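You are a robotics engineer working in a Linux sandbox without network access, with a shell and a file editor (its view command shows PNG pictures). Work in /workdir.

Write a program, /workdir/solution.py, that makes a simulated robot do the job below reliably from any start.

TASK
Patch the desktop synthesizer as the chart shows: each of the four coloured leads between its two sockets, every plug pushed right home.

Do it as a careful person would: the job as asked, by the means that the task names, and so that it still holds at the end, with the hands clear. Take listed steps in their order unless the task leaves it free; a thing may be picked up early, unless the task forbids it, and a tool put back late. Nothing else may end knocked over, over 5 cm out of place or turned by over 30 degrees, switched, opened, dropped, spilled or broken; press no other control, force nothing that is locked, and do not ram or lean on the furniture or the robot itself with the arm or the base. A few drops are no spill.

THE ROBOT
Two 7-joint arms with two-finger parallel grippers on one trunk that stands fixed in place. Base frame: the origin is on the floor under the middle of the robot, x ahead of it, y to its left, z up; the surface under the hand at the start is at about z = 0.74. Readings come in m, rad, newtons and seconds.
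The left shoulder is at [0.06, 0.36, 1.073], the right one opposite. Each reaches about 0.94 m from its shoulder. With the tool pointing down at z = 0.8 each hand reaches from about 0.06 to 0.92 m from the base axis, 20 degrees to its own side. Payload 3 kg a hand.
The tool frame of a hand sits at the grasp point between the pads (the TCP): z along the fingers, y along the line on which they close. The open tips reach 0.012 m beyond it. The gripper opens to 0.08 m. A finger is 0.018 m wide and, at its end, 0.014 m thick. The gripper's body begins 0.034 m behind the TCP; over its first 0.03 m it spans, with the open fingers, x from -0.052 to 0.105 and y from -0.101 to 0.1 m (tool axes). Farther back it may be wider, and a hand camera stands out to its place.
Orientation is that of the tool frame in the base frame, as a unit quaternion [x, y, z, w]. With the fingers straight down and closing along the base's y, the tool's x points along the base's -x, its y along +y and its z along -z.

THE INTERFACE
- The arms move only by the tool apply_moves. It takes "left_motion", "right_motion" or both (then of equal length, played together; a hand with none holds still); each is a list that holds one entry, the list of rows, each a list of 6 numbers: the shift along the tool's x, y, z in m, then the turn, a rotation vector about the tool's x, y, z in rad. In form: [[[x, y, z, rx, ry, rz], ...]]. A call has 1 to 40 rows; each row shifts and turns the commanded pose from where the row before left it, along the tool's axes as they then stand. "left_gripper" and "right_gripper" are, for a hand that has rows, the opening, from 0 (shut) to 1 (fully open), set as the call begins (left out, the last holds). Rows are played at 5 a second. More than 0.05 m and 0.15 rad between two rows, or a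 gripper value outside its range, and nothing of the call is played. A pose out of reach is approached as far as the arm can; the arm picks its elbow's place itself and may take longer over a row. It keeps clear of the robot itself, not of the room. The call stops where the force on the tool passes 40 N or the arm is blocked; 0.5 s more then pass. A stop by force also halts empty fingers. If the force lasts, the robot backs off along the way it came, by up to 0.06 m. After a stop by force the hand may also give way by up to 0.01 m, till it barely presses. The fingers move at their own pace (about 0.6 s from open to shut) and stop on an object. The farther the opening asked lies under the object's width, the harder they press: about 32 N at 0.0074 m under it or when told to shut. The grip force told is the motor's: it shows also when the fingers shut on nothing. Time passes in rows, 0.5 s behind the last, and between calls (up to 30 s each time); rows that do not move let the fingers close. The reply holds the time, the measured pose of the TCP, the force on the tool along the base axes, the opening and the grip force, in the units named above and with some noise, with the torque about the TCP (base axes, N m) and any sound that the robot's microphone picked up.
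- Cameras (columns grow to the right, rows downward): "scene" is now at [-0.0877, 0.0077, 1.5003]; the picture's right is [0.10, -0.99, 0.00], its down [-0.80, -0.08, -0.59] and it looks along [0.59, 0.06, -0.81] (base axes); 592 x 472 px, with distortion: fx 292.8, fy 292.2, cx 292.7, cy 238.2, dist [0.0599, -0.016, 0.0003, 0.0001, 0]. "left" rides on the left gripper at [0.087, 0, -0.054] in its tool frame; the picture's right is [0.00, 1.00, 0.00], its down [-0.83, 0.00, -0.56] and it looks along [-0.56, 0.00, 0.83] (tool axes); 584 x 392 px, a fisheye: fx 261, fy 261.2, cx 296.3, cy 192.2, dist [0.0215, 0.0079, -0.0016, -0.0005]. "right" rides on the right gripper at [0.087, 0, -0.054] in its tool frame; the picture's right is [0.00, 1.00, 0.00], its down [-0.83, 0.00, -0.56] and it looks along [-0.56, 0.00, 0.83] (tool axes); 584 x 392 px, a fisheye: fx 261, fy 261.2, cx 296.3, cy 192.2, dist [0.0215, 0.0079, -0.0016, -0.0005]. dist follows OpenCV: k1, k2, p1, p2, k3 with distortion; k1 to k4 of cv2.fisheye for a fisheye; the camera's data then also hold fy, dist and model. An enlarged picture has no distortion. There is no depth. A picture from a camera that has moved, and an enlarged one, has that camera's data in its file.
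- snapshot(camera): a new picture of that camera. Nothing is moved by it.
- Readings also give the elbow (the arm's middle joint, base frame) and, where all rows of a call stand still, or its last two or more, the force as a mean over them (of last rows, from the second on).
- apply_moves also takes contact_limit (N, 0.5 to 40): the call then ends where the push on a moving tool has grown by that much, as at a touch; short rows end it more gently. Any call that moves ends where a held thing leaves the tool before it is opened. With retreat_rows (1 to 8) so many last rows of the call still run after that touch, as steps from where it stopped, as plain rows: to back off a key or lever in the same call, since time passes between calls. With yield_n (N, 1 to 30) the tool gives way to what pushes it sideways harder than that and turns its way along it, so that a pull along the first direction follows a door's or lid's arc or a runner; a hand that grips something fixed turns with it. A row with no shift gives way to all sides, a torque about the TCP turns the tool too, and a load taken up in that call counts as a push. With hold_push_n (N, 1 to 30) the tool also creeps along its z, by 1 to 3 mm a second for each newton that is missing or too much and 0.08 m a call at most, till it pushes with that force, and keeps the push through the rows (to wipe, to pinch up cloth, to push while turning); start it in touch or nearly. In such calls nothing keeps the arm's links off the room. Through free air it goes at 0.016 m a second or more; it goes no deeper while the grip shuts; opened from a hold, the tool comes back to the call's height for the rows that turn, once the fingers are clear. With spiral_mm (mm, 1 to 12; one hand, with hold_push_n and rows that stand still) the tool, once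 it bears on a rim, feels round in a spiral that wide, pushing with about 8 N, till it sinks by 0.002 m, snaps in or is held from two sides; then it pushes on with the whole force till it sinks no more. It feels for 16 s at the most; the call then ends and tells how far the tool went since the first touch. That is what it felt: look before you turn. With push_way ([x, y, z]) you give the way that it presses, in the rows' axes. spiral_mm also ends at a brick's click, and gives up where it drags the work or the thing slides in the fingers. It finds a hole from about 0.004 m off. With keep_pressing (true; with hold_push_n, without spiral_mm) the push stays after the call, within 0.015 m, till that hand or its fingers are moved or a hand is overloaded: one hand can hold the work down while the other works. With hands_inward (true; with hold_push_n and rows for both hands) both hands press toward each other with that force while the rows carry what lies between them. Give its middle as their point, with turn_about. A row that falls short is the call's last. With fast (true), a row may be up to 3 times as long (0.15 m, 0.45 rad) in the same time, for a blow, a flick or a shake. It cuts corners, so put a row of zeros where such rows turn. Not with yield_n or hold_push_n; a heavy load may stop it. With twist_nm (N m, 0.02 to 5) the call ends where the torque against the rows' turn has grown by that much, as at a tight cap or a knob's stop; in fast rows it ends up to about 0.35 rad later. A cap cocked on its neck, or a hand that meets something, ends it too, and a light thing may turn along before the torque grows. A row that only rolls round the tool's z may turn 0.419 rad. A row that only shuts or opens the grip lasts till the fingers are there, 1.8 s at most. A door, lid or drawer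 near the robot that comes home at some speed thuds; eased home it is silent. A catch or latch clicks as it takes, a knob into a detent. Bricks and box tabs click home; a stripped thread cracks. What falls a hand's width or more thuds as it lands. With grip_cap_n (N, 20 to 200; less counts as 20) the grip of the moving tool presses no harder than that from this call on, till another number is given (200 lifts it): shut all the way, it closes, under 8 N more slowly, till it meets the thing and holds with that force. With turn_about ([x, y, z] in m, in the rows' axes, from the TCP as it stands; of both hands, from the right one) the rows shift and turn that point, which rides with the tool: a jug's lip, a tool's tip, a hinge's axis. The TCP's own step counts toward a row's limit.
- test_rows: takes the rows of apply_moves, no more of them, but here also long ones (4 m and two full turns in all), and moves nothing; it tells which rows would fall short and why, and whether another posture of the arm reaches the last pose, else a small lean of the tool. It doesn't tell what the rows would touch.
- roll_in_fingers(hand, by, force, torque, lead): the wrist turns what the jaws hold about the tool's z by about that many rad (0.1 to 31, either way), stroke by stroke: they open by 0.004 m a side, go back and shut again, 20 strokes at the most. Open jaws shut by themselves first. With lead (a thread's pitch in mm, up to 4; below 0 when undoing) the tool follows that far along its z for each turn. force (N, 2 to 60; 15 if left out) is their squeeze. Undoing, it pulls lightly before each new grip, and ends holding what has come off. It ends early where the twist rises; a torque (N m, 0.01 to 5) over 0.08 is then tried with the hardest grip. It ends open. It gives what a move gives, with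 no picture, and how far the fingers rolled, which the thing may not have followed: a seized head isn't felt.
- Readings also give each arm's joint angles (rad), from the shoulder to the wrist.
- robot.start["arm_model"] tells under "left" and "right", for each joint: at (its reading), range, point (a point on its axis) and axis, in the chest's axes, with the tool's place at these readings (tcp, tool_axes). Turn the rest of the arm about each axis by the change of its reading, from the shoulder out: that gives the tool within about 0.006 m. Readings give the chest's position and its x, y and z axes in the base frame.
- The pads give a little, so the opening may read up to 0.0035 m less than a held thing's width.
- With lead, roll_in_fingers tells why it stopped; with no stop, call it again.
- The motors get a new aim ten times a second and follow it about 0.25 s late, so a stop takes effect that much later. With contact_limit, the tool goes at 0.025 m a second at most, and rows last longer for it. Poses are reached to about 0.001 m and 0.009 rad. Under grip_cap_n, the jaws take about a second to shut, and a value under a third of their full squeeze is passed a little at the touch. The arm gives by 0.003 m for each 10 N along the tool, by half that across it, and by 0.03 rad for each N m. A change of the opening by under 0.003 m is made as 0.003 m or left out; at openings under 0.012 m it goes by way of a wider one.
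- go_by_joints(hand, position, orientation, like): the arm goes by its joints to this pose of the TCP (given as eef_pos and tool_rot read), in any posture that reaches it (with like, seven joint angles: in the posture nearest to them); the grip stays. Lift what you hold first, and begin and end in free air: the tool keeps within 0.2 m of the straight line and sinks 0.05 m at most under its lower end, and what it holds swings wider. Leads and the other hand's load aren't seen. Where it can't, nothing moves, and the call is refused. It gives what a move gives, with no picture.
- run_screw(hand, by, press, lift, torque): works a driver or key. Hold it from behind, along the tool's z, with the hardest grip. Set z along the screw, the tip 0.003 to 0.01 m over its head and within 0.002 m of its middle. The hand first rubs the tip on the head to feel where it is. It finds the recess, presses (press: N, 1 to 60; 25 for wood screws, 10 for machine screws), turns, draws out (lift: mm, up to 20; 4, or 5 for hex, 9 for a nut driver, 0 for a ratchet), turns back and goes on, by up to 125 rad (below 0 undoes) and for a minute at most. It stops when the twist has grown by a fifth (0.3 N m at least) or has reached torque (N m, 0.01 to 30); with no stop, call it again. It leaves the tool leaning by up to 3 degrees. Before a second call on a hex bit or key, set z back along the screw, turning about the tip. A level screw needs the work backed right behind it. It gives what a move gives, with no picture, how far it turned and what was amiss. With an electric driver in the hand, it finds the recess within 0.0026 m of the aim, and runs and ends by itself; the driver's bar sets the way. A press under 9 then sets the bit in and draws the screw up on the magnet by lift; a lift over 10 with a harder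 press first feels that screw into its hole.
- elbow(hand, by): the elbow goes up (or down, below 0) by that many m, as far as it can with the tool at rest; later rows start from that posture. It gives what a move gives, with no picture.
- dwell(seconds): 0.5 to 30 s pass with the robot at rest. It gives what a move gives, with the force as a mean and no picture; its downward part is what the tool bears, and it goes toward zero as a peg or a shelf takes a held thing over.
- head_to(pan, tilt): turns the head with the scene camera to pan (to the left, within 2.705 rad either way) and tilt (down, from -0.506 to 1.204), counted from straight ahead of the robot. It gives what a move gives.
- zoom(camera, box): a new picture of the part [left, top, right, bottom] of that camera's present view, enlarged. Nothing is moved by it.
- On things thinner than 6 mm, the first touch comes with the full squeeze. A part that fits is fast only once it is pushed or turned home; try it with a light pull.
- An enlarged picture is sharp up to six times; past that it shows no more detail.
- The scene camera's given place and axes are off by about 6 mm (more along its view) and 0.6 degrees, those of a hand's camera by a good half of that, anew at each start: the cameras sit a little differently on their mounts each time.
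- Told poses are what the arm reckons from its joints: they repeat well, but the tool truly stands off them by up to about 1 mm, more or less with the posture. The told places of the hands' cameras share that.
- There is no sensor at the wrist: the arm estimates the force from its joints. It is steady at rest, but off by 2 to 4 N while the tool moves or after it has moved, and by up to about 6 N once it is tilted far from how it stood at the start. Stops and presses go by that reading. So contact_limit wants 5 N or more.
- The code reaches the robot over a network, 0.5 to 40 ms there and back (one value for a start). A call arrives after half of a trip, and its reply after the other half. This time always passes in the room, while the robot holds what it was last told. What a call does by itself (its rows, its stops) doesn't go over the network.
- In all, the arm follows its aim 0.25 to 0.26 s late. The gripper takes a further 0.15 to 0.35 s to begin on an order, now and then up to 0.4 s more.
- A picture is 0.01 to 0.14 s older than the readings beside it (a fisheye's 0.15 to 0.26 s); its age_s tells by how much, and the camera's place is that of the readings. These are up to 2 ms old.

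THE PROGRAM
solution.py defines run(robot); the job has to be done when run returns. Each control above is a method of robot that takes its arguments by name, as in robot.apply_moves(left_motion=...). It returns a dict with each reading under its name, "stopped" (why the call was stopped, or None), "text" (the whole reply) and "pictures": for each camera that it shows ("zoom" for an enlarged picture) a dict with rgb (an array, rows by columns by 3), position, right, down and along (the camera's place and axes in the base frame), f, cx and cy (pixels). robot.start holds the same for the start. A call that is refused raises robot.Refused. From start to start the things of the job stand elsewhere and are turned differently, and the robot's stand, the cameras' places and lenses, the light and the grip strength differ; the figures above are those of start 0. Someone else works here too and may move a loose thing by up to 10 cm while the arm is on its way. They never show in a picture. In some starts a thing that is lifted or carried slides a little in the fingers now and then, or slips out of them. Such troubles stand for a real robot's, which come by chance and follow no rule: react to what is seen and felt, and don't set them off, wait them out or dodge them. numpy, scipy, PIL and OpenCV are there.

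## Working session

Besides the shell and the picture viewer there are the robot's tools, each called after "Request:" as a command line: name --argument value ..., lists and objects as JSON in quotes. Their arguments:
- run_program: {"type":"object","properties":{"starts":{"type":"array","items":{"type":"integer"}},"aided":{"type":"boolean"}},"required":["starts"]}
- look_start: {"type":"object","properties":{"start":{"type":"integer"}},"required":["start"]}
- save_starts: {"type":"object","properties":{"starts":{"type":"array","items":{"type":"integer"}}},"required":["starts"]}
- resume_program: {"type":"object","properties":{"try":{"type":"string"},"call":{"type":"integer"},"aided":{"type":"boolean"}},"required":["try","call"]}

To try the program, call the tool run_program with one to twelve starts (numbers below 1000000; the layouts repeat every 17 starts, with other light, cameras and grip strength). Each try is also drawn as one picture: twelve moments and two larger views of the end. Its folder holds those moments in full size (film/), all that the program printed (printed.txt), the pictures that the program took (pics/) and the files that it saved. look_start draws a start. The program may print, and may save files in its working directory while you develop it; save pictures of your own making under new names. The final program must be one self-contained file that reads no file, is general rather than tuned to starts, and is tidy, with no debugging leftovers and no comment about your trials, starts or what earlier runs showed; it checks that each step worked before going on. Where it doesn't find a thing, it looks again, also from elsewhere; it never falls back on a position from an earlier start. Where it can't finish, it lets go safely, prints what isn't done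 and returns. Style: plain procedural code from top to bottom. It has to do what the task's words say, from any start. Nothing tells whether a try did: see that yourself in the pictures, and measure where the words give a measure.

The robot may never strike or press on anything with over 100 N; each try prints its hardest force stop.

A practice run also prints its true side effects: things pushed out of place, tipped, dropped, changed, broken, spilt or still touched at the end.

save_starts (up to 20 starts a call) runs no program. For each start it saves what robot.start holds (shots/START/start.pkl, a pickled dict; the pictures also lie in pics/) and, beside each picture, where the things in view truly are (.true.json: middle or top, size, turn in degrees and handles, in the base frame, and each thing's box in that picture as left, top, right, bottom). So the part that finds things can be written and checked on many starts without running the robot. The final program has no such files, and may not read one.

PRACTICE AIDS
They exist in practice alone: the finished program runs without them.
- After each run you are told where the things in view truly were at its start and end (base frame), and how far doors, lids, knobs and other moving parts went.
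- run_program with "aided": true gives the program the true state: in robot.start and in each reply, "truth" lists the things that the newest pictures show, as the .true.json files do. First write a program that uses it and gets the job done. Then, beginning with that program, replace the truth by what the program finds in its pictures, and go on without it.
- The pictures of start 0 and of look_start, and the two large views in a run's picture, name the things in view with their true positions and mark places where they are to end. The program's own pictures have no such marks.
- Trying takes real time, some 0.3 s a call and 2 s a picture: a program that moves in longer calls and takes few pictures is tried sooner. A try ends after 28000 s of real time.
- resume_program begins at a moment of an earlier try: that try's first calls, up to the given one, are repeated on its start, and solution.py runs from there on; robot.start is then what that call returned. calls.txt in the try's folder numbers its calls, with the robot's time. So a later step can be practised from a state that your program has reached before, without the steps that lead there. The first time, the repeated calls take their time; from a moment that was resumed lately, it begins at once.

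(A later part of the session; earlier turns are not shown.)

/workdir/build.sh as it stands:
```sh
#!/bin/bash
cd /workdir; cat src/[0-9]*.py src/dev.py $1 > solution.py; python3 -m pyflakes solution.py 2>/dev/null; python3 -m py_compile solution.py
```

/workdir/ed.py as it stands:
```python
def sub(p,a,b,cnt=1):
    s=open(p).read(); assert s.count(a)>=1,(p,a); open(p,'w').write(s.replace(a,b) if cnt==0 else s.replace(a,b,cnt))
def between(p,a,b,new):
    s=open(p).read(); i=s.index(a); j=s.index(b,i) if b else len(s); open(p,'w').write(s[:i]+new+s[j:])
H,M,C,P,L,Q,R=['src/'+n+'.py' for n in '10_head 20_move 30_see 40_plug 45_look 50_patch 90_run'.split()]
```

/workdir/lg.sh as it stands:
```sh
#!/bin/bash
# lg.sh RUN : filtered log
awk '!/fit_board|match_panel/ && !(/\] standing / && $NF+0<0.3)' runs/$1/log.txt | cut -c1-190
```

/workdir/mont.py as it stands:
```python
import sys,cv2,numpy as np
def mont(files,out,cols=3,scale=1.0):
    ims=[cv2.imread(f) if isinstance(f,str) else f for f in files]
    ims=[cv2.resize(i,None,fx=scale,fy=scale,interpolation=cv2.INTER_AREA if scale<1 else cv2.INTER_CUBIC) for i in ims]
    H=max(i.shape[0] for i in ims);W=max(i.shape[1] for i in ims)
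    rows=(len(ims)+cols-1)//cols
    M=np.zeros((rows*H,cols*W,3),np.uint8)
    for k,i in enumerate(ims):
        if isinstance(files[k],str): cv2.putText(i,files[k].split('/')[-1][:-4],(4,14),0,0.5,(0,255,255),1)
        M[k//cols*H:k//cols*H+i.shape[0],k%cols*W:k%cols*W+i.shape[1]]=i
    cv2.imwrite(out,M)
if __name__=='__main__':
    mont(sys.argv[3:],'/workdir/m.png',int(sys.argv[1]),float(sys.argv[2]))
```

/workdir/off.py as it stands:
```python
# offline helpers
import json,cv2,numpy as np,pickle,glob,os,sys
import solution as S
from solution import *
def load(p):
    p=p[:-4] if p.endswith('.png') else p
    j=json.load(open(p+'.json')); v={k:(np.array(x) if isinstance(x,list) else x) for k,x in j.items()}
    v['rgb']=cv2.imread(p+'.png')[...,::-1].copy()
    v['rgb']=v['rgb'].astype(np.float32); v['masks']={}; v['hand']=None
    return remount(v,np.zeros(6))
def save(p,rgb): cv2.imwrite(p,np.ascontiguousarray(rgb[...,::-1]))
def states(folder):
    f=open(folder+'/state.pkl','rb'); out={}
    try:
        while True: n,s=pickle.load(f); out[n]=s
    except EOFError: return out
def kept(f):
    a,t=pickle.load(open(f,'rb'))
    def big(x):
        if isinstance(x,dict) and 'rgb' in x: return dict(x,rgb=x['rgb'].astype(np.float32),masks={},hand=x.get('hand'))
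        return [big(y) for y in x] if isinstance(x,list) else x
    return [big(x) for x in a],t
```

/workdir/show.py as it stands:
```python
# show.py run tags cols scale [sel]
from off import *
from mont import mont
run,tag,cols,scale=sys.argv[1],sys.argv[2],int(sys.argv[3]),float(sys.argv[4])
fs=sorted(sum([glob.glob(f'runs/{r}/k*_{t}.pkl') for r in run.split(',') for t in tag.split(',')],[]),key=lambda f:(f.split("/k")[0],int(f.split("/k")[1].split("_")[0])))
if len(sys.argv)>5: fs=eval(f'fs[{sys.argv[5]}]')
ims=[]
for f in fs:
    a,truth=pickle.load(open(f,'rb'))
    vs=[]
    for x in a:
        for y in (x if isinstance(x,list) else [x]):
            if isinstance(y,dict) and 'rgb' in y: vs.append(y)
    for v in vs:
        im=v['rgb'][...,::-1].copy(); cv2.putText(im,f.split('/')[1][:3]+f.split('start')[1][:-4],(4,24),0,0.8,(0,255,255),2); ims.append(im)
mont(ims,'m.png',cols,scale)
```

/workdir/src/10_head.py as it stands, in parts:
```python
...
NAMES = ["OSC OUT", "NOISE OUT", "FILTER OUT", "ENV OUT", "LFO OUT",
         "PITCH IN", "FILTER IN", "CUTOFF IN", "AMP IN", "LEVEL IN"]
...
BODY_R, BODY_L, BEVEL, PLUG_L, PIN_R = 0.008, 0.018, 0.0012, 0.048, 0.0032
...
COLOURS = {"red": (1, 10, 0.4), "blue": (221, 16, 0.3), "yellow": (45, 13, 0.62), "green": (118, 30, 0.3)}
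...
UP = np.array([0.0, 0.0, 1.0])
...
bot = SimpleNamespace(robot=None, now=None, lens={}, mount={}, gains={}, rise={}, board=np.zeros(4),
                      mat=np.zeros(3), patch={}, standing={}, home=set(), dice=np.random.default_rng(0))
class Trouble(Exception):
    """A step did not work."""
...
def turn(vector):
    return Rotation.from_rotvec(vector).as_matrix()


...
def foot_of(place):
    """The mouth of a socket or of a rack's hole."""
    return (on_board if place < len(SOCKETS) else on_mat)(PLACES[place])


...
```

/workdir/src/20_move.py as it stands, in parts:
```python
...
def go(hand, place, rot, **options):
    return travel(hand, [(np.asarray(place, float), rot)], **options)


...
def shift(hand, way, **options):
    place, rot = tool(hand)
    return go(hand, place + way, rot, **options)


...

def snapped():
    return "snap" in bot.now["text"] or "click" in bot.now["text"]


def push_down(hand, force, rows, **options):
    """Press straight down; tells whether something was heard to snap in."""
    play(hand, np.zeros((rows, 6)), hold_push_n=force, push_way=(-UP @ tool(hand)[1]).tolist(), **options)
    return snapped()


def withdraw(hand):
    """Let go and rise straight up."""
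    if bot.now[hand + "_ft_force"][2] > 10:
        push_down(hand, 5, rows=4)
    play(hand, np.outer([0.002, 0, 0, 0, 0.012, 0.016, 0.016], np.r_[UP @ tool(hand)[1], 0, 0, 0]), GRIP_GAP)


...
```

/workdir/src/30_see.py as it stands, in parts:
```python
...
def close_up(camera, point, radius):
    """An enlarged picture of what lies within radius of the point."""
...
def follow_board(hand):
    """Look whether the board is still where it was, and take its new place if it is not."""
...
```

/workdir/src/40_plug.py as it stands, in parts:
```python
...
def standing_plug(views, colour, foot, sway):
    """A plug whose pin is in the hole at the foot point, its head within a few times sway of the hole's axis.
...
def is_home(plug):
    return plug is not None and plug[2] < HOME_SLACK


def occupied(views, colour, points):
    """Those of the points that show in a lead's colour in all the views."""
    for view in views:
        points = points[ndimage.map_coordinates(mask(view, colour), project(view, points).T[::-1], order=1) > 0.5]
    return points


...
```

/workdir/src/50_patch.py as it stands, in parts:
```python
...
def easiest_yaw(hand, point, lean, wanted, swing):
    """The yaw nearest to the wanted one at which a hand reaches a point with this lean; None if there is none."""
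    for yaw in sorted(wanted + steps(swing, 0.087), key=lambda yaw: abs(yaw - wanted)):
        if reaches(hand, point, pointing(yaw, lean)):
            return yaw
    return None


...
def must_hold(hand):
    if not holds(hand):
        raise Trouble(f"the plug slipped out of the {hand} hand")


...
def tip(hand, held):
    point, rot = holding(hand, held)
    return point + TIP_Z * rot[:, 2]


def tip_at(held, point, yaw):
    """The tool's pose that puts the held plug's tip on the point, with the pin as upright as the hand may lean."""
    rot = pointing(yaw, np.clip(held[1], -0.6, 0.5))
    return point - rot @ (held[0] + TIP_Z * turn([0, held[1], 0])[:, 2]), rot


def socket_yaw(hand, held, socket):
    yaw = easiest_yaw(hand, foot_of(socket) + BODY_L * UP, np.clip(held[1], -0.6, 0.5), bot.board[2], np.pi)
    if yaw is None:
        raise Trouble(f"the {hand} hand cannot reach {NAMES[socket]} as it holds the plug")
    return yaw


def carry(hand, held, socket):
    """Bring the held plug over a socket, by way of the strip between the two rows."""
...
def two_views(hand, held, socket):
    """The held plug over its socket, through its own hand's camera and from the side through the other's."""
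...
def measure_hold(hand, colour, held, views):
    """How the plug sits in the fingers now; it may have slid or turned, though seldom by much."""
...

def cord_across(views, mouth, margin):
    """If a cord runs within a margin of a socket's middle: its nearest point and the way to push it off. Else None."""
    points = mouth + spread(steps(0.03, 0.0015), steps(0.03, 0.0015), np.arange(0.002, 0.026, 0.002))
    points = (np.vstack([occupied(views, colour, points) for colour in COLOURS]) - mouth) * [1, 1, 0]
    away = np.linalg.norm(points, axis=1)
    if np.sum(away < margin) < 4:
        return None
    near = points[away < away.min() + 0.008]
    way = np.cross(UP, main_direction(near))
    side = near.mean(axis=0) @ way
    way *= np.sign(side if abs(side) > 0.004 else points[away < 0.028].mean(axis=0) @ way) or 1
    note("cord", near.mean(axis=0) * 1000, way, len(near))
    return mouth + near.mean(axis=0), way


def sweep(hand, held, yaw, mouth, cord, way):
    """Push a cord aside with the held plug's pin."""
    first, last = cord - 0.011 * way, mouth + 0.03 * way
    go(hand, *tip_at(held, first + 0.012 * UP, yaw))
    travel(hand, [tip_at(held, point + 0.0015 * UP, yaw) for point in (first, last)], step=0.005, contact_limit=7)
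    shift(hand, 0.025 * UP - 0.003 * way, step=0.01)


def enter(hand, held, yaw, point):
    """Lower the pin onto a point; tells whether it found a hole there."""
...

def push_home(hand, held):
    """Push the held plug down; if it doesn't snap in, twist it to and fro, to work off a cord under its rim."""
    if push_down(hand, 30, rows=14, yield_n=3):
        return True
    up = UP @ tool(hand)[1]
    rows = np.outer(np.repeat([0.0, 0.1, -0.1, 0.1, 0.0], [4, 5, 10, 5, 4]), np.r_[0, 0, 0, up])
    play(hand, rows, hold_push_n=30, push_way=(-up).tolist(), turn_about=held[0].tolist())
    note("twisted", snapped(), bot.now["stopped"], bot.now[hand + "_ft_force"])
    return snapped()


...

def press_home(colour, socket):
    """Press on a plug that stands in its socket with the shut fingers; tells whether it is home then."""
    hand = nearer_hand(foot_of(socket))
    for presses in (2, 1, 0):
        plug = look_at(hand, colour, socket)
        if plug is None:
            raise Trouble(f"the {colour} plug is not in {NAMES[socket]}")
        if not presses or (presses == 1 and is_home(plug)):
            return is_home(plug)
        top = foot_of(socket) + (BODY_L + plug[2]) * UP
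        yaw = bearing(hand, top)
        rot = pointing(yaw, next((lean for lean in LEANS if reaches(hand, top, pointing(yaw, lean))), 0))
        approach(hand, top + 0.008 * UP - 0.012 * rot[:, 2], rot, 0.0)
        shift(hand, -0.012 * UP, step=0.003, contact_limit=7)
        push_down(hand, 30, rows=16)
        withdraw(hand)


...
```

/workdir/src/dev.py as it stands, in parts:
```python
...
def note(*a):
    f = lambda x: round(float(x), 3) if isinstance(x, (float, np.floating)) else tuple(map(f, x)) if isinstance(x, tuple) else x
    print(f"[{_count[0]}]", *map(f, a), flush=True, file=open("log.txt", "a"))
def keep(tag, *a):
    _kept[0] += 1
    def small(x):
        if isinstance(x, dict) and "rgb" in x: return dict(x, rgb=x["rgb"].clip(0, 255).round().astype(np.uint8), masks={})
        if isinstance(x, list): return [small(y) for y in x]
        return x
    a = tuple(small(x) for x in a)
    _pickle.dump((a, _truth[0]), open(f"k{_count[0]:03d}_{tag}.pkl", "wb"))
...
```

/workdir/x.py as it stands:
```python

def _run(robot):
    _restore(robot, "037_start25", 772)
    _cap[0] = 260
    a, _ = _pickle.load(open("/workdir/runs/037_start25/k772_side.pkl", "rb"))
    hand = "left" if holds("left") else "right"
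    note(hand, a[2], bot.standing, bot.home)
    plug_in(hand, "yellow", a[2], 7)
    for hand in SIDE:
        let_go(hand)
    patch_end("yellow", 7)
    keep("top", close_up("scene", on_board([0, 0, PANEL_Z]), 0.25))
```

```bash
cd /workdir; ./lg.sh 038_start25 | grep -v thickest | cut -c1-150 | head -24; python3 show.py 038_start25 seated,hole 5 0.45 0:3
```

```text
[1] left (array([ 0.001, -0.001,  0.009]), 0.0) {'red': [0, 6], 'blue': [14, 2], 'yellow': [3], 'green': [15, 4]} {0, 2, 3, 4, 6}
[10] fit [ 0.25   0.5   -0.254] -0.0 1.166
[10] cord [-5.266  3.547  0.   ] [-0.188  0.982  0.   ] 96
[21] fit [ 0.246 -0.25  -0.25 ] 1.003 1.122
[21] cord [-4.959  4.253  0.   ] [-0.212  0.977  0.   ] 85
[32] fit [-0.75 -0.    0.75] 0.0 1.092
[37] twisted False None [-2.6, -0.1, 30.3]
[37] pushed False [  1.734  -0.465 -31.934] [-2.6, -0.1, 30.3]
[47] fit [ 0.698  0.122 -3.549] 1.617 1.061
[51] twisted False None [-4.9, 3.2, 30.4]
[51] pushed False [  0.448   0.848 -28.933] [-4.9, 3.2, 30.4]
[61] fit [ 0.275 -0.223 -0.75 ] -0.0 1.032
[61] cord [-6.06  6.12  0.  ] [-0.122  0.993  0.   ] 50
[72] fit [0.249 0.026 0.246] 0.987 1.092
[72] cord [-4.595  6.429  0.   ] [-0.073  0.997  0.   ] 63
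[83] fit [-0.495 -0.07   2.5  ] 0.0 1.114
[89] twisted False None [-6.5, 2.6, 30.8]
[89] pushed False [  2.     -0.378 -30.851] [-6.5, 2.6, 30.8]
[101] standing yellow [0.016 0.068 2.75 ] -0.174 0.758
[112] standing yellow [0.309 0.266 2.75 ] -0.192 0.755
[123] standing yellow [ 0.709 -0.116  2.   ] -0.192 0.73
[129] standing yellow [0.538 0.15  2.5  ] -0.192 0.738
[129] plan yellow CUTOFF IN left (0.0, 0.0, -0.192)
[136] TROUBLE the yellow plug sits fast in CUTOFF IN
```

View /workdir/m.png

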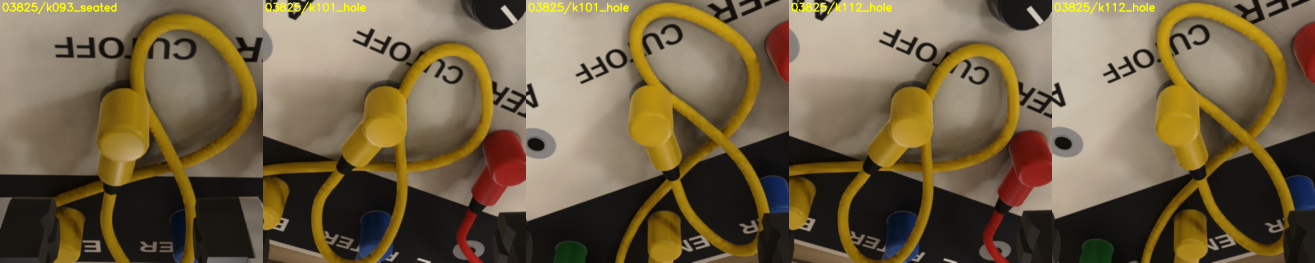

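```bash
cd /workdir; cat > e.py <<'EOF'
from ed import *
between(Q,"def push_home(","def press_home(",'''def line_up(hand, colour, held, socket):
    """Hold the plug just over its socket, with no cord across that if it can be helped. Gives the hold and the yaw."""
    swings, sweeps, followed = [0.0, 1.2, -1.2, 2.2, -2.2], 0, False
    for _ in range(10):
        yaw = socket_yaw(hand, held, socket, swings[0])
        go(hand, *tip_at(held, foot_of(socket) + 0.013 * UP, yaw), step=0.012, contact_limit=10)
        *views, sighted = two_views(hand, held, socket)
        must_hold(hand)
        was, held, mouth = held, measure_hold(hand, colour, held, views), foot_of(socket)
        cord = cord_across(views, mouth, COLOURS, BODY_R + 0.002 - 0.002 * sweeps)
        if not -0.7 < held[1] < 0.65:
            raise Trouble("the plug has turned too far in the fingers")
        if not sighted and not followed:
            follow_board(hand)
            carry(hand, held, socket)
            followed = True
        elif abs(held[1] - was[1]) > 0.12:
            continue
        elif cord and sweeps < 2:
            sweep(hand, held, yaw, mouth, *cord)
            sweeps += 1
        elif len(swings) > 1 and cord_across(views, mouth, [colour], BODY_R + 0.001):
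            shift(hand, 0.02 * UP)
            swings.pop(0)
        else:
            return held, yaw
    raise Trouble(f"the {colour} plug cannot be lined up with {NAMES[socket]}")


def plug_in(hand, colour, held, socket):
    """Take the held plug to a socket, put it in and push it home."""
    carry(hand, held, socket)
    for attempt in range(4):
        (held, yaw), mouth = line_up(hand, colour, held, socket), foot_of(socket)
        spots = [mouth] + [mouth + 0.0022 * turn(k * np.pi / 3 * UP)[:, 0] for k in range(6 if attempt else 0)]
        if not any(enter(hand, held, yaw, spot) for spot in spots):
            continue
        upright = held[1] < 0.39
        snapped = upright and any(push_down(hand, 30, rows=14, yield_n=3) for _ in range(2))
        note("pushed", snapped, (tip(hand, held) - mouth) * 1000, bot.now[hand + "_ft_force"])
        if snapped or not upright or attempt > 1:
            withdraw(hand)
            bot.standing[colour].append(socket)
            view = close_up(hand, mouth + 0.012 * UP, 0.04)
            keep("seated", view, colour, mouth)
            if snapped and is_home(standing_plug([view], colour, mouth, 0)):
                bot.home.add(socket)
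            return
        shift(hand, (mouth[2] + 0.013 - tip(hand, held)[2]) * UP, step=0.012)
        must_hold(hand)
    raise Trouble(f"the {colour} plug does not go into {NAMES[socket]}")


''')
sub(M,'''    return snapped()
''','''    return "snap" in bot.now["text"] or "click" in bot.now["text"]
''')
between(M,"def snapped(","def push_down(","")
sub(Q,'''def socket_yaw(hand, held, socket):
    yaw = easiest_yaw(hand, foot_of(socket) + BODY_L * UP, np.clip(held[1], -0.6, 0.5), bot.board[2], np.pi)''','''def socket_yaw(hand, held, socket, swing=0.0):
    yaw = easiest_yaw(hand, foot_of(socket) + BODY_L * UP, np.clip(held[1], -0.6, 0.5), bot.board[2] + swing, np.pi)''')
sub(Q,'''def cord_across(views, mouth, margin):
    """If a cord runs within a margin of a socket's middle: its nearest point and the way to push it off. Else None."""''','''def cord_across(views, mouth, colours, margin):
    """The nearest point of a cord that runs within a margin of a socket's middle and the way to push it off, or None."""''')
sub(Q,"occupied(views, colour, points) for colour in COLOURS]) - mouth","occupied(views, colour, points) for colour in colours]) - mouth")
EOF
python3 e.py; sed -i 's/_cap\[0\] = 260/_cap[0] = 170/' x.py; ./build.sh x.py
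```

```text
(no output)
```

Request:
resume_program --try "037_start25" --call 772 --aided true

```text
start 25: the program ran to its end; ended at 1373 s after 63 calls; force stops 0; side effects: none; picture: runs/039_start25/film.png
truly, at the start (base frame, m): red angled lead middle [0.734, 0.288, 0.766]; red angled plug middle [0.622, 0.31, 0.779], turned -89.0 degrees; red angled plug middle [0.623, 0.262, 0.779], turned -89.0 degrees; blue angled lead middle [0.732, 0.384, 0.766]; blue angled plug middle [0.62, 0.406, 0.779], turned -89.0 degrees; blue angled plug middle [0.621, 0.358, 0.779], turned -89.0 degrees; yellow angled lead middle [0.741, -0.215, 0.76]; yellow angled plug middle [0.638, -0.171, 0.759], turned 94.0 degrees; yellow angled plug middle [0.633, -0.236, 0.779], turned -89.0 degrees; green angled lead middle [0.745, -0.306, 0.766]; green angled plug middle [0.634, -0.284, 0.779], turned -89.0 degrees; green angled plug middle [0.635, -0.332, 0.779], turned -89.0 degrees; desktop synthesizer middle [0.726, 0.039, 0.782], turned -89.0 degrees; patching board middle [0.716, 0.039, 0.762], turned -89.0 degrees
truly, at the end (base frame, m): red angled lead middle [0.788, 0.185, 0.817]; red angled plug middle [0.793, 0.162, 0.797], turned -84.0 degrees; red angled plug middle [0.723, 0.08, 0.797], turned -83.0 degrees; blue angled lead middle [0.765, 0.208, 0.796]; blue angled plug middle [0.792, 0.053, 0.797], turned -80.0 degrees; blue angled plug middle [0.619, 0.349, 0.779], turned -137.0 degrees; yellow angled lead middle [0.751, 0.011, 0.819]; yellow angled plug middle [0.716, 0.013, 0.797], turned -155.0 degrees; yellow angled plug middle [0.791, -0.01, 0.797], turned -121.0 degrees; green angled lead middle [0.762, -0.167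, 0.786]; green angled plug middle [0.627, -0.273, 0.779], turned -23.0 degrees; green angled plug middle [0.792, -0.058, 0.797], turned -84.0 degrees; order slip middle [0.82, 0.83, 0.88], its own corners [[0.715, 0.904, 0.88], [0.715, 0.756, 0.88], [0.925, 0.756, 0.88], [0.925, 0.904, 0.88]], 99% lying open
```

```bash
cd /workdir; ./lg.sh 039_start25 | cut -c1-120 | tail -12; ./build.sh; rm -rf src_v7; cp -r src src_v7
```

```text
[21] cord [-5.318  4.758  0.   ] [-0.25   0.968  0.   ] 99
[32] fit [ 0.25 -0.25  0.25] 0.0 1.113
[32] cord [-5.922  4.597  0.   ] [-0.27   0.963  0.   ] 77
[32] cord [-5.922  4.597  0.   ] [-0.27   0.963  0.   ] 77
[42] fit [-1.5  1.5  1. ] 0.0 0.97
[42] fit [-1.5  1.5  1. ] 0.0 0.97
[42] cord [-0.58   0.184  0.   ] [-1.    -0.008  0.   ] 106
[42] cord [-0.58   0.184  0.   ] [-1.    -0.008  0.   ] 106
[51] fit [ 0.5  -1.25 -1.5 ] -1.003 1.126
[55] pushed True [ -0.102   0.316 -30.813] [-4.5, 0.5, 29.1]
[59] standing yellow [ 0.   0.  -0.5] -1.152 0.804
[63] real time 219.58
```

Request:
run_program --starts '[59,65,76,82,34,35]'

```text
start 59: the program ran to its end; ended at 599 s after 376 calls; force stops 0; side effects: none; picture: runs/040_start59/film.png
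truly, at the start (base frame, m): red angled lead middle [0.734, 0.288, 0.766]; red angled plug middle [0.622, 0.31, 0.779], turned -89.0 degrees; red angled plug middle [0.623, 0.262, 0.779], turned -89.0 degrees; blue angled lead middle [0.732, 0.384, 0.766]; blue angled plug middle [0.621, 0.406, 0.779], turned -89.0 degrees; blue angled plug middle [0.622, 0.358, 0.779], turned -89.0 degrees; yellow angled lead middle [0.741, -0.216, 0.76]; yellow angled plug middle [0.638, -0.171, 0.759], turned 94.0 degrees; yellow angled plug middle [0.633, -0.236, 0.779], turned -89.0 degrees; green angled lead middle [0.745, -0.306, 0.766]; green angled plug middle [0.634, -0.284, 0.779], turned -89.0 degrees; green angled plug middle [0.635, -0.332, 0.779], turned -89.0 degrees; desktop synthesizer middle [0.726, 0.039, 0.782], turned -89.0 degrees; patching board middle [0.716, 0.038, 0.762], turned -89.0 degrees
truly, at the end (base frame, m): red angled lead middle [0.771, 0.176, 0.816]; red angled plug middle [0.793, 0.163, 0.797], turned -92.0 degrees; red angled plug middle [0.725, 0.079, 0.797], turned -91.0 degrees; blue angled lead middle [0.831, 0.07, 0.795]; blue angled plug middle [0.795, 0.054, 0.797], turned -87.0 degrees; blue angled plug middle [0.727, -0.029, 0.797], turned -82.0 degrees; yellow angled lead middle [0.858, 0.048, 0.787]; yellow angled plug middle [0.726, 0.024, 0.797], turned -94.0 degrees; yellow angled plug middle [0.796, -0.001, 0.797], turned -89.0 degrees; green angled lead middle [0.83, 0.002, 0.813]; green angled plug middle [0.724, 0.136, 0.797], turned -83.0 degrees; green angled plug middle [0.797, -0.054, 0.797], turned -80.0 degrees; order slip middle [0.82, 0.83, 0.88], its own corners [[0.715, 0.904, 0.88], [0.715, 0.756, 0.88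], [0.925, 0.756, 0.88], [0.925, 0.904, 0.88]], 99% lying open
Patched.

start 65: the program crashed; ended at 2565 s after 1300 calls; force stops 0; side effects: none; picture: runs/040_start65/film.png
truly, at the start (base frame, m): red angled lead middle [0.737, 0.178, 0.766]; red angled plug middle [0.626, 0.201, 0.779], turned -90.0 degrees; red angled plug middle [0.626, 0.154, 0.779], turned -90.0 degrees; blue angled lead middle [0.736, 0.274, 0.766]; blue angled plug middle [0.625, 0.297, 0.779], turned -90.0 degrees; blue angled plug middle [0.625, 0.25, 0.779], turned -90.0 degrees; yellow angled lead middle [0.732, -0.326, 0.76]; yellow angled plug middle [0.638, -0.267, 0.759], turned 87.0 degrees; yellow angled plug middle [0.629, -0.344, 0.779], turned -90.0 degrees; green angled lead middle [0.74, -0.416, 0.766]; green angled plug middle [0.629, -0.392, 0.779], turned -90.0 degrees; green angled plug middle [0.629, -0.44, 0.779], turned -90.0 degrees; desktop synthesizer middle [0.726, -0.071, 0.782], turned -90.0 degrees; patching board middle [0.716, -0.071, 0.762], turned -90.0 degrees
truly, at the end (base frame, m): red angled lead middle [0.71, -0.049, 0.77]; red angled plug middle [0.712, -0.092, 0.801], turned -56.0 degrees; red angled plug middle [0.584, -0.059, 0.779], turned -81.0 degrees; blue angled lead middle [0.747, -0.214, 0.825]; blue angled plug middle [0.744, -0.199, 0.799], turned -66.0 degrees; blue angled plug middle [0.701, -0.302, 0.798], turned -82.0 degrees; yellow angled lead middle [0.767, -0.241, 0.868]; yellow angled plug middle [0.761, -0.258, 0.818], turned -94.0 degrees; yellow angled plug middle [0.684, -0.256, 0.801], turned -119.0 degrees; green angled lead middle [0.655, -0.616, 0.766]; green angled plug middle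 [0.547, -0.603, 0.779], turned -75.0 degrees; green angled plug middle [0.544, -0.654, 0.779], turned -88.0 degrees; order slip middle [0.82, 0.73, 0.88], its own corners [[0.715, 0.804, 0.88], [0.715, 0.656, 0.88], [0.925, 0.656, 0.88], [0.925, 0.804, 0.88]], 99% lying open; patching board middle [0.657, -0.292, 0.762], turned -94.0 degrees; desktop synthesizer middle [0.681, -0.233, 0.784], turned -74.0 degrees
Traceback (most recent call last):
  File "solution.py", line 1403, in run
    _run(_Rec(robot))
    ~~~~^^^^^^^^^^^^^
  File "solution.py", line 1352, in run
    patch_all()
    ~~~~~~~~~^^
  File "solution.py", line 1326, in patch_all
    patch_end(colour, bot.patch[colour][end])
    ~~~~~~~~~^^^^^^^^^^^^^^^^^^^^^^^^^^^^^^^^
  File "solution.py", line 1305, in patch_end
    rescue(colour)
    ~~~~~~^^^^^^^^
  File "solution.py", line 1282, in rescue
    patch_hanging(colour, lying)
    ~~~~~~~~~~~~~^^^^^^^^^^^^^^^
  File "solution.py", line 1249, in patch_hanging
    return move_into_open(nearer_hand(lying[0]), colour, lying[0])
  File "solution.py", line 1126, in move_into_open
    views, = look_from(hand, np.r_[head[:2], 0.93], (0.9, 0.0, -0.9), [head], 0.11)
             ~~~~~~~~~^^^^^^^^^^^^^^^^^^^^^^^^^^^^^^^^^^^^^^^^^^^^^^^^^^^^^^^^^^^^^
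  File "solution.py", line 677, in look_from
    views.append([close_up(hand, point, radius) for point in points])
                  ~~~~~~~~^^^^^^^^^^^^^^^^^^^^^
  File "solution.py", line 303, in close_up
    settle()
    ~~~~~~^^
  File "solution.py", line 270, in settle
    bot.now = bot.robot.dwell(seconds=0.6)
              ~~~~~~~~~~~~~~~^^^^^^^^^^^^^
  File "solution.py", line 1387, in call
    if _count[0] > _cap[0]: raise SystemError("call cap")
                            ^^^^^^^^^^^^^^^^^^^^^^^^^^^^^
SystemError: call cap

start 76: the program ran to its end; ended at 622 s after 391 calls; force stops 1, the hardest at 40 N; side effects: none; picture: runs/040_start76/film.png
truly, at the start (base frame, m): red angled lead middle [0.734, 0.288, 0.766]; red angled plug middle [0.622, 0.31, 0.779], turned -89.0 degrees; red angled plug middle [0.623, 0.262, 0.779], turned -89.0 degrees; blue angled lead middle [0.732, 0.384, 0.766]; blue angled plug middle [0.621, 0.406, 0.779], turned -89.0 degrees; blue angled plug middle [0.622, 0.358, 0.779], turned -89.0 degrees; yellow angled lead middle [0.741, -0.216, 0.76]; yellow angled plug middle [0.638, -0.171, 0.759], turned 94.0 degrees; yellow angled plug middle [0.633, -0.236, 0.779], turned -89.0 degrees; green angled lead middle [0.745, -0.306, 0.766]; green angled plug middle [0.634, -0.284, 0.779], turned -89.0 degrees; green angled plug middle [0.635, -0.332, 0.779], turned -89.0 degrees; desktop synthesizer middle [0.726, 0.039, 0.782], turned -89.0 degrees; patching board middle [0.716, 0.038, 0.762], turned -89.0 degrees
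truly, at the end (base frame, m): red angled lead middle [0.795, 0.159, 0.831]; red angled plug middle [0.793, 0.164, 0.797], turned -87.0 degrees; red angled plug middle [0.725, 0.08, 0.797], turned -88.0 degrees; blue angled lead middle [0.796, 0.086, 0.823]; blue angled plug middle [0.795, 0.054, 0.797], turned -90.0 degrees; blue angled plug middle [0.727, -0.03, 0.797], turned -88.0 degrees; yellow angled lead middle [0.859, 0.045, 0.787]; yellow angled plug middle [0.726, 0.024, 0.797], turned -90.0 degrees; yellow angled plug middle [0.796, -0.002, 0.797], turned -95.0 degrees; green angled lead middle [0.819, -0.008, 0.813]; green angled plug middle [0.724, 0.135, 0.797], turned -89.0 degrees; green angled plug middle [0.797, -0.055, 0.797], turned -84.0 degrees; order slip middle [0.82, 0.83, 0.88], its own corners [[0.715, 0.904, 0.88], [0.715, 0.756, 0.88], [0.925, 0.756, 0.88], [0.925, 0.904, 0.88]], 99% lying open
Patched.

start 82: the program ran to its end; ended at 893 s after 547 calls; force stops 0; side effects: none; picture: runs/040_start82/film.png
truly, at the start (base frame, m): red angled lead middle [0.737, 0.178, 0.766]; red angled plug middle [0.625, 0.202, 0.779], turned -90.0 degrees; red angled plug middle [0.626, 0.154, 0.779], turned -90.0 degrees; blue angled lead middle [0.736, 0.275, 0.766]; blue angled plug middle [0.625, 0.298, 0.779], turned -90.0 degrees; blue angled plug middle [0.625, 0.25, 0.779], turned -90.0 degrees; yellow angled lead middle [0.732, -0.325, 0.76]; yellow angled plug middle [0.638, -0.267, 0.759], turned 87.0 degrees; yellow angled plug middle [0.629, -0.344, 0.779], turned -90.0 degrees; green angled lead middle [0.74, -0.416, 0.766]; green angled plug middle [0.629, -0.392, 0.779], turned -90.0 degrees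; green angled plug middle [0.629, -0.44, 0.779], turned -90.0 degrees; desktop synthesizer middle [0.726, -0.071, 0.782], turned -90.0 degrees; patching board middle [0.716, -0.071, 0.762], turned -90.0 degrees
truly, at the end (base frame, m): red angled lead middle [0.788, 0.041, 0.82]; red angled plug middle [0.794, 0.055, 0.797], turned -85.0 degrees; red angled plug middle [0.722, -0.037, 0.797], turned -128.0 degrees; blue angled lead middle [0.829, -0.043, 0.796]; blue angled plug middle [0.795, -0.055, 0.797], turned -83.0 degrees; blue angled plug middle [0.725, -0.141, 0.797], turned -95.0 degrees; yellow angled lead middle [0.733, -0.077, 0.817]; yellow angled plug middle [0.725, -0.086, 0.797], turned -95.0 degrees; yellow angled plug middle [0.79, -0.102, 0.797], turned -31.0 degrees; green angled lead middle [0.811, -0.129, 0.815]; green angled plug middle [0.724, 0.024, 0.797], turned -96.0 degrees; green angled plug middle [0.796, -0.168, 0.797], turned -98.0 degrees; order slip middle [0.82, 0.73, 0.88], its own corners [[0.715, 0.804, 0.88], [0.715, 0.656, 0.88], [0.925, 0.656, 0.88], [0.925, 0.804, 0.88]], 99% lying open
Patched.

start 34: the program ran to its end; ended at 499 s after 342 calls; force stops 0; side effects: none; picture: runs/040_start34/film.png
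truly, at the start (base frame, m): red angled lead middle [0.734, 0.341, 0.766]; red angled plug middle [0.623, 0.365, 0.779], turned -90.0 degrees; red angled plug middle [0.624, 0.317, 0.779], turned -90.0 degrees; blue angled lead middle [0.734, 0.438, 0.766]; blue angled plug middle [0.623, 0.461, 0.779], turned -90.0 degrees; blue angled plug middle [0.623, 0.413, 0.779], turned -90.0 degrees; yellow angled lead middle [0.737, -0.157, 0.766]; yellow angled plug middle [0.626, -0.133, 0.779], turned -90.0 degrees; yellow angled plug middle [0.626, -0.181, 0.779], turned -90.0 degrees; green angled lead middle [0.738, -0.253, 0.766]; green angled plug middle [0.627, -0.229, 0.779], turned -90.0 degrees; green angled plug middle [0.627, -0.277, 0.779], turned -90.0 degrees; desktop synthesizer middle [0.723, 0.092, 0.782], turned -90.0 degrees; patching board middle [0.713, 0.092, 0.762], turned -90.0 degrees
truly, at the end (base frame, m): red angled lead middle [0.791, 0.212, 0.832]; red angled plug middle [0.792, 0.217, 0.797], turned -88.0 degrees; red angled plug middle [0.723, 0.133, 0.797], turned -89.0 degrees; blue angled lead middle [0.793, 0.14, 0.823]; blue angled plug middle [0.793, 0.107, 0.797], turned -87.0 degrees; blue angled plug middle [0.723, 0.024, 0.797], turned -85.0 degrees; yellow angled lead middle [0.818, 0.0, 0.82]; yellow angled plug middle [0.723, 0.078, 0.797], turned -91.0 degrees; yellow angled plug middle [0.793, 0.052, 0.797], turned -90.0 degrees; green angled lead middle [0.805, 0.051, 0.818]; green angled plug middle [0.722, 0.192, 0.797], turned -69.0 degrees; green angled plug middle [0.793, -0.003, 0.797], turned -88.0 degrees
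Patched.

start 35: the program ran to its end; ended at 501 s after 348 calls; force stops 1, the hardest at 40 N; side effects: none; picture: runs/040_start35/film.png
truly, at the start (base frame, m): red angled lead middle [0.734, 0.372, 0.766]; red angled plug middle [0.624, 0.397, 0.779], turned -90.0 degrees; red angled plug middle [0.623, 0.349, 0.779], turned -90.0 degrees; blue angled lead middle [0.735, 0.468, 0.766]; blue angled plug middle [0.624, 0.493, 0.779], turned -90.0 degrees; blue angled plug middle [0.624, 0.445, 0.779], turned -90.0 degrees; yellow angled lead middle [0.731, -0.126, 0.766]; yellow angled plug middle [0.62, -0.101, 0.779], turned -90.0 degrees; yellow angled plug middle [0.619, -0.149, 0.779], turned -90.0 degrees; green angled lead middle [0.73, -0.222, 0.766]; green angled plug middle [0.619, -0.197, 0.779], turned -90.0 degrees; green angled plug middle [0.619, -0.245, 0.779], turned -90.0 degrees; desktop synthesizer middle [0.72, 0.123, 0.782], turned -90.0 degrees; patching board middle [0.71, 0.123, 0.762], turned -90.0 degrees
truly, at the end (base frame, m): red angled lead middle [0.778, 0.268, 0.813]; red angled plug middle [0.79, 0.248, 0.797], turned -81.0 degrees; red angled plug middle [0.72, 0.165, 0.797], turned -88.0 degrees; blue angled lead middle [0.823, 0.149, 0.795]; blue angled plug middle [0.79, 0.138, 0.797], turned -85.0 degrees; blue angled plug middle [0.719, 0.054, 0.797], turned -91.0 degrees; yellow angled lead middle [0.812, 0.028, 0.817]; yellow angled plug middle [0.719, 0.109, 0.797], turned -90.0 degrees; yellow angled plug middle [0.789, 0.082, 0.797], turned -89.0 degrees; green angled lead middle [0.804, 0.068, 0.814]; green angled plug middle [0.72, 0.219, 0.797], turned -93.0 degrees;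 green angled plug middle [0.789, 0.027, 0.797], turned -91.0 degrees; desktop synthesizer middle [0.72, 0.123, 0.782], turned -90.0 degrees
Patched.
```

```bash
cd /workdir; grep -E "TROUBLE|cord|pushed|looked over|pinch |offered|loose|stock|match_panel|plan" runs/040_start65/log.txt | cut -c1-125 | head -50
```

```text
[5] match_panel 0.909 [ 0.737 -0.062  0.017  0.   ]
[13] match_panel 0.895 [ 0.719 -0.077  0.005  0.   ]
[29] match_panel 0.903 [ 0.726 -0.078 -0.003  0.   ]
[62] plan red OSC OUT left (0.0, 0.0, 0.018)
[82] pushed True [  1.244   0.178 -30.813] [-1.4, 0.1, 29.0]
[112] plan yellow ENV OUT right (0.0, 0.0, 0.0)
[129] loose [-0.168 -0.058  0.952] [-0.373  0.692 -0.618] [-0.185  0.597  0.78 ] 0.978
[141] loose [-0.207 -0.057  0.958] [ 0.05  -0.796 -0.603] [-0.176 -0.601  0.779] 0.893
[158] pushed True [  1.255  -0.038 -31.232] [0.6, 0.7, 28.4]
[206] pinch [0.02  0.113 0.841] -1.156 [ 0.  0. -1.] [-1.271  0.426 -0.49 ]
[242] loose [ 0.003 -0.029  0.815] [ 0.089 -0.007 -0.996] [ 0.016 -1.     0.009] 0.936
[253] pinch [ 0.002 -0.073  0.83 ] 1.323 [ 0.  0. -1.] [-0.209  0.689  0.195]
[287] loose [ 0.002 -0.242  0.762] [ 0.337  0.926 -0.17 ] [ 0.903 -0.267  0.337] 1.494
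[290] pinch [ 0.012 -0.216  0.764] -1.67 [ 0.  0. -1.] [-0.664 -0.34  -3.278]
[302] offered plug [-0.129 -0.011  0.924] [ 0.013 -0.611 -0.792] [-0.792 -0.489  0.364] 0.843
[311] TROUBLE the left hand cannot reach ENV OUT as it holds the plug
[320] match_panel 0.889 [ 0.742 -0.087  0.063  0.   ]
[346] stock yellow [] {0}
[375] loose [-0.065  0.088  0.812] [-0.428  0.857 -0.286] [ 0.453 -0.07  -0.889] 1.102
[384] loose [-0.106 -0.183  0.761] [ 0.036  0.829 -0.558] [ 0.549 -0.483 -0.682] 0.838
[395] pinch [-0.114  0.059  0.813] 0.629 [ 0.  0. -1.] [-0.095 -0.297 -1.557]
[429] loose [-0.034 -0.212  0.761] [-0.97  -0.02  -0.243] [-0.141 -0.764  0.63 ] 1.172
[438] loose [ 0.069 -0.207  0.763] [ 0.884 -0.399 -0.246] [-0.452 -0.863 -0.225] 1.184
[441] pinch [ 0.093 -0.221  0.763] 2.236 [ 0.049  0.105 -0.993] [ 0.522 -0.141 -2.616]
[456] loose [-0.193  0.006  0.948] [ 0.861 -0.49   0.136] [-0.238 -0.151  0.959] 1.057
[468] loose [-0.221 -0.03   0.959] [-0.116 -0.99   0.074] [-0.291  0.105  0.951] 0.854
[487] pushed True [  0.724   0.1   -34.999] [1.4, 0.5, 24.6]
[525] loose [ 0.009 -0.239  0.765] [-0.547 -0.816 -0.186] [-0.833  0.51   0.214] 1.294
[527] pinch [-0.008 -0.26   0.767] 0.98 [ 0.  0. -1.] [-0.424  0.652 -1.272]
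[539] offered plug [-0.129 -0.013  0.928] [ 0.029 -0.603 -0.797] [-0.95  -0.263  0.165] 0.817
[546] TROUBLE the left hand cannot reach ENV OUT as it holds the plug
[555] match_panel 0.902 [ 0.741 -0.088  0.051  0.   ]
[581] stock yellow [7] {0, 7}
[611] loose [-0.031  0.245  0.762] [-0.929  0.366  0.057] [0.215 0.405 0.889] 0.994
[613] pinch [-0.055  0.256  0.771] -0.826 [-0.081  0.088 -0.993] [ 0.048 -0.02   0.782]
[625] offered plug [-0.131 -0.01   0.932] [ 0.081  0.671 -0.737] [0.813 0.383 0.438] 0.774
[645] pushed True [  1.041   0.051 -32.535] [-3.8, -0.3, 29.1]
[669] TROUBLE no blue plug stands where one was seen
[676] match_panel 0.748 [ 0.688 -0.227  0.289  0.   ]
[702] stock blue [] {0, 3, 7}
[733] loose [-0.006  0.332  0.793] [ 0.053  0.013 -0.999] [ 0.994 -0.092  0.051] 1.126
[742] loose [-0.023  0.287  0.794] [ 0.018  0.033 -0.999] [ 0.997 -0.07   0.015] 1.106
[754] pinch [-0.02   0.286  0.79 ] -0.916 [ 0.  0. -1.] [ -0.121   0.197 -25.031]
[755] TROUBLE the blue cord cannot be taken
[761] match_panel 0.887 [ 0.688 -0.234  0.264  0.   ]
[787] stock blue [] {0, 3, 7}
[818] loose [-0.009  0.33   0.793] [ 0.052  0.013 -0.999] [ 0.995 -0.09   0.051] 1.12
[827] loose [-0.025  0.285  0.794] [ 0.035  0.013 -0.999] [ 0.997 -0.074  0.034] 1.105
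[838] pinch [0.016 0.271 0.801] -0.117 [ 0.  0. -1.] [0.252 0.614 0.156]
[872] loose [0.011 0.309 0.792] [-0.077  0.581 -0.81 ] [ 0.666 -0.575 -0.476] 0.874
```

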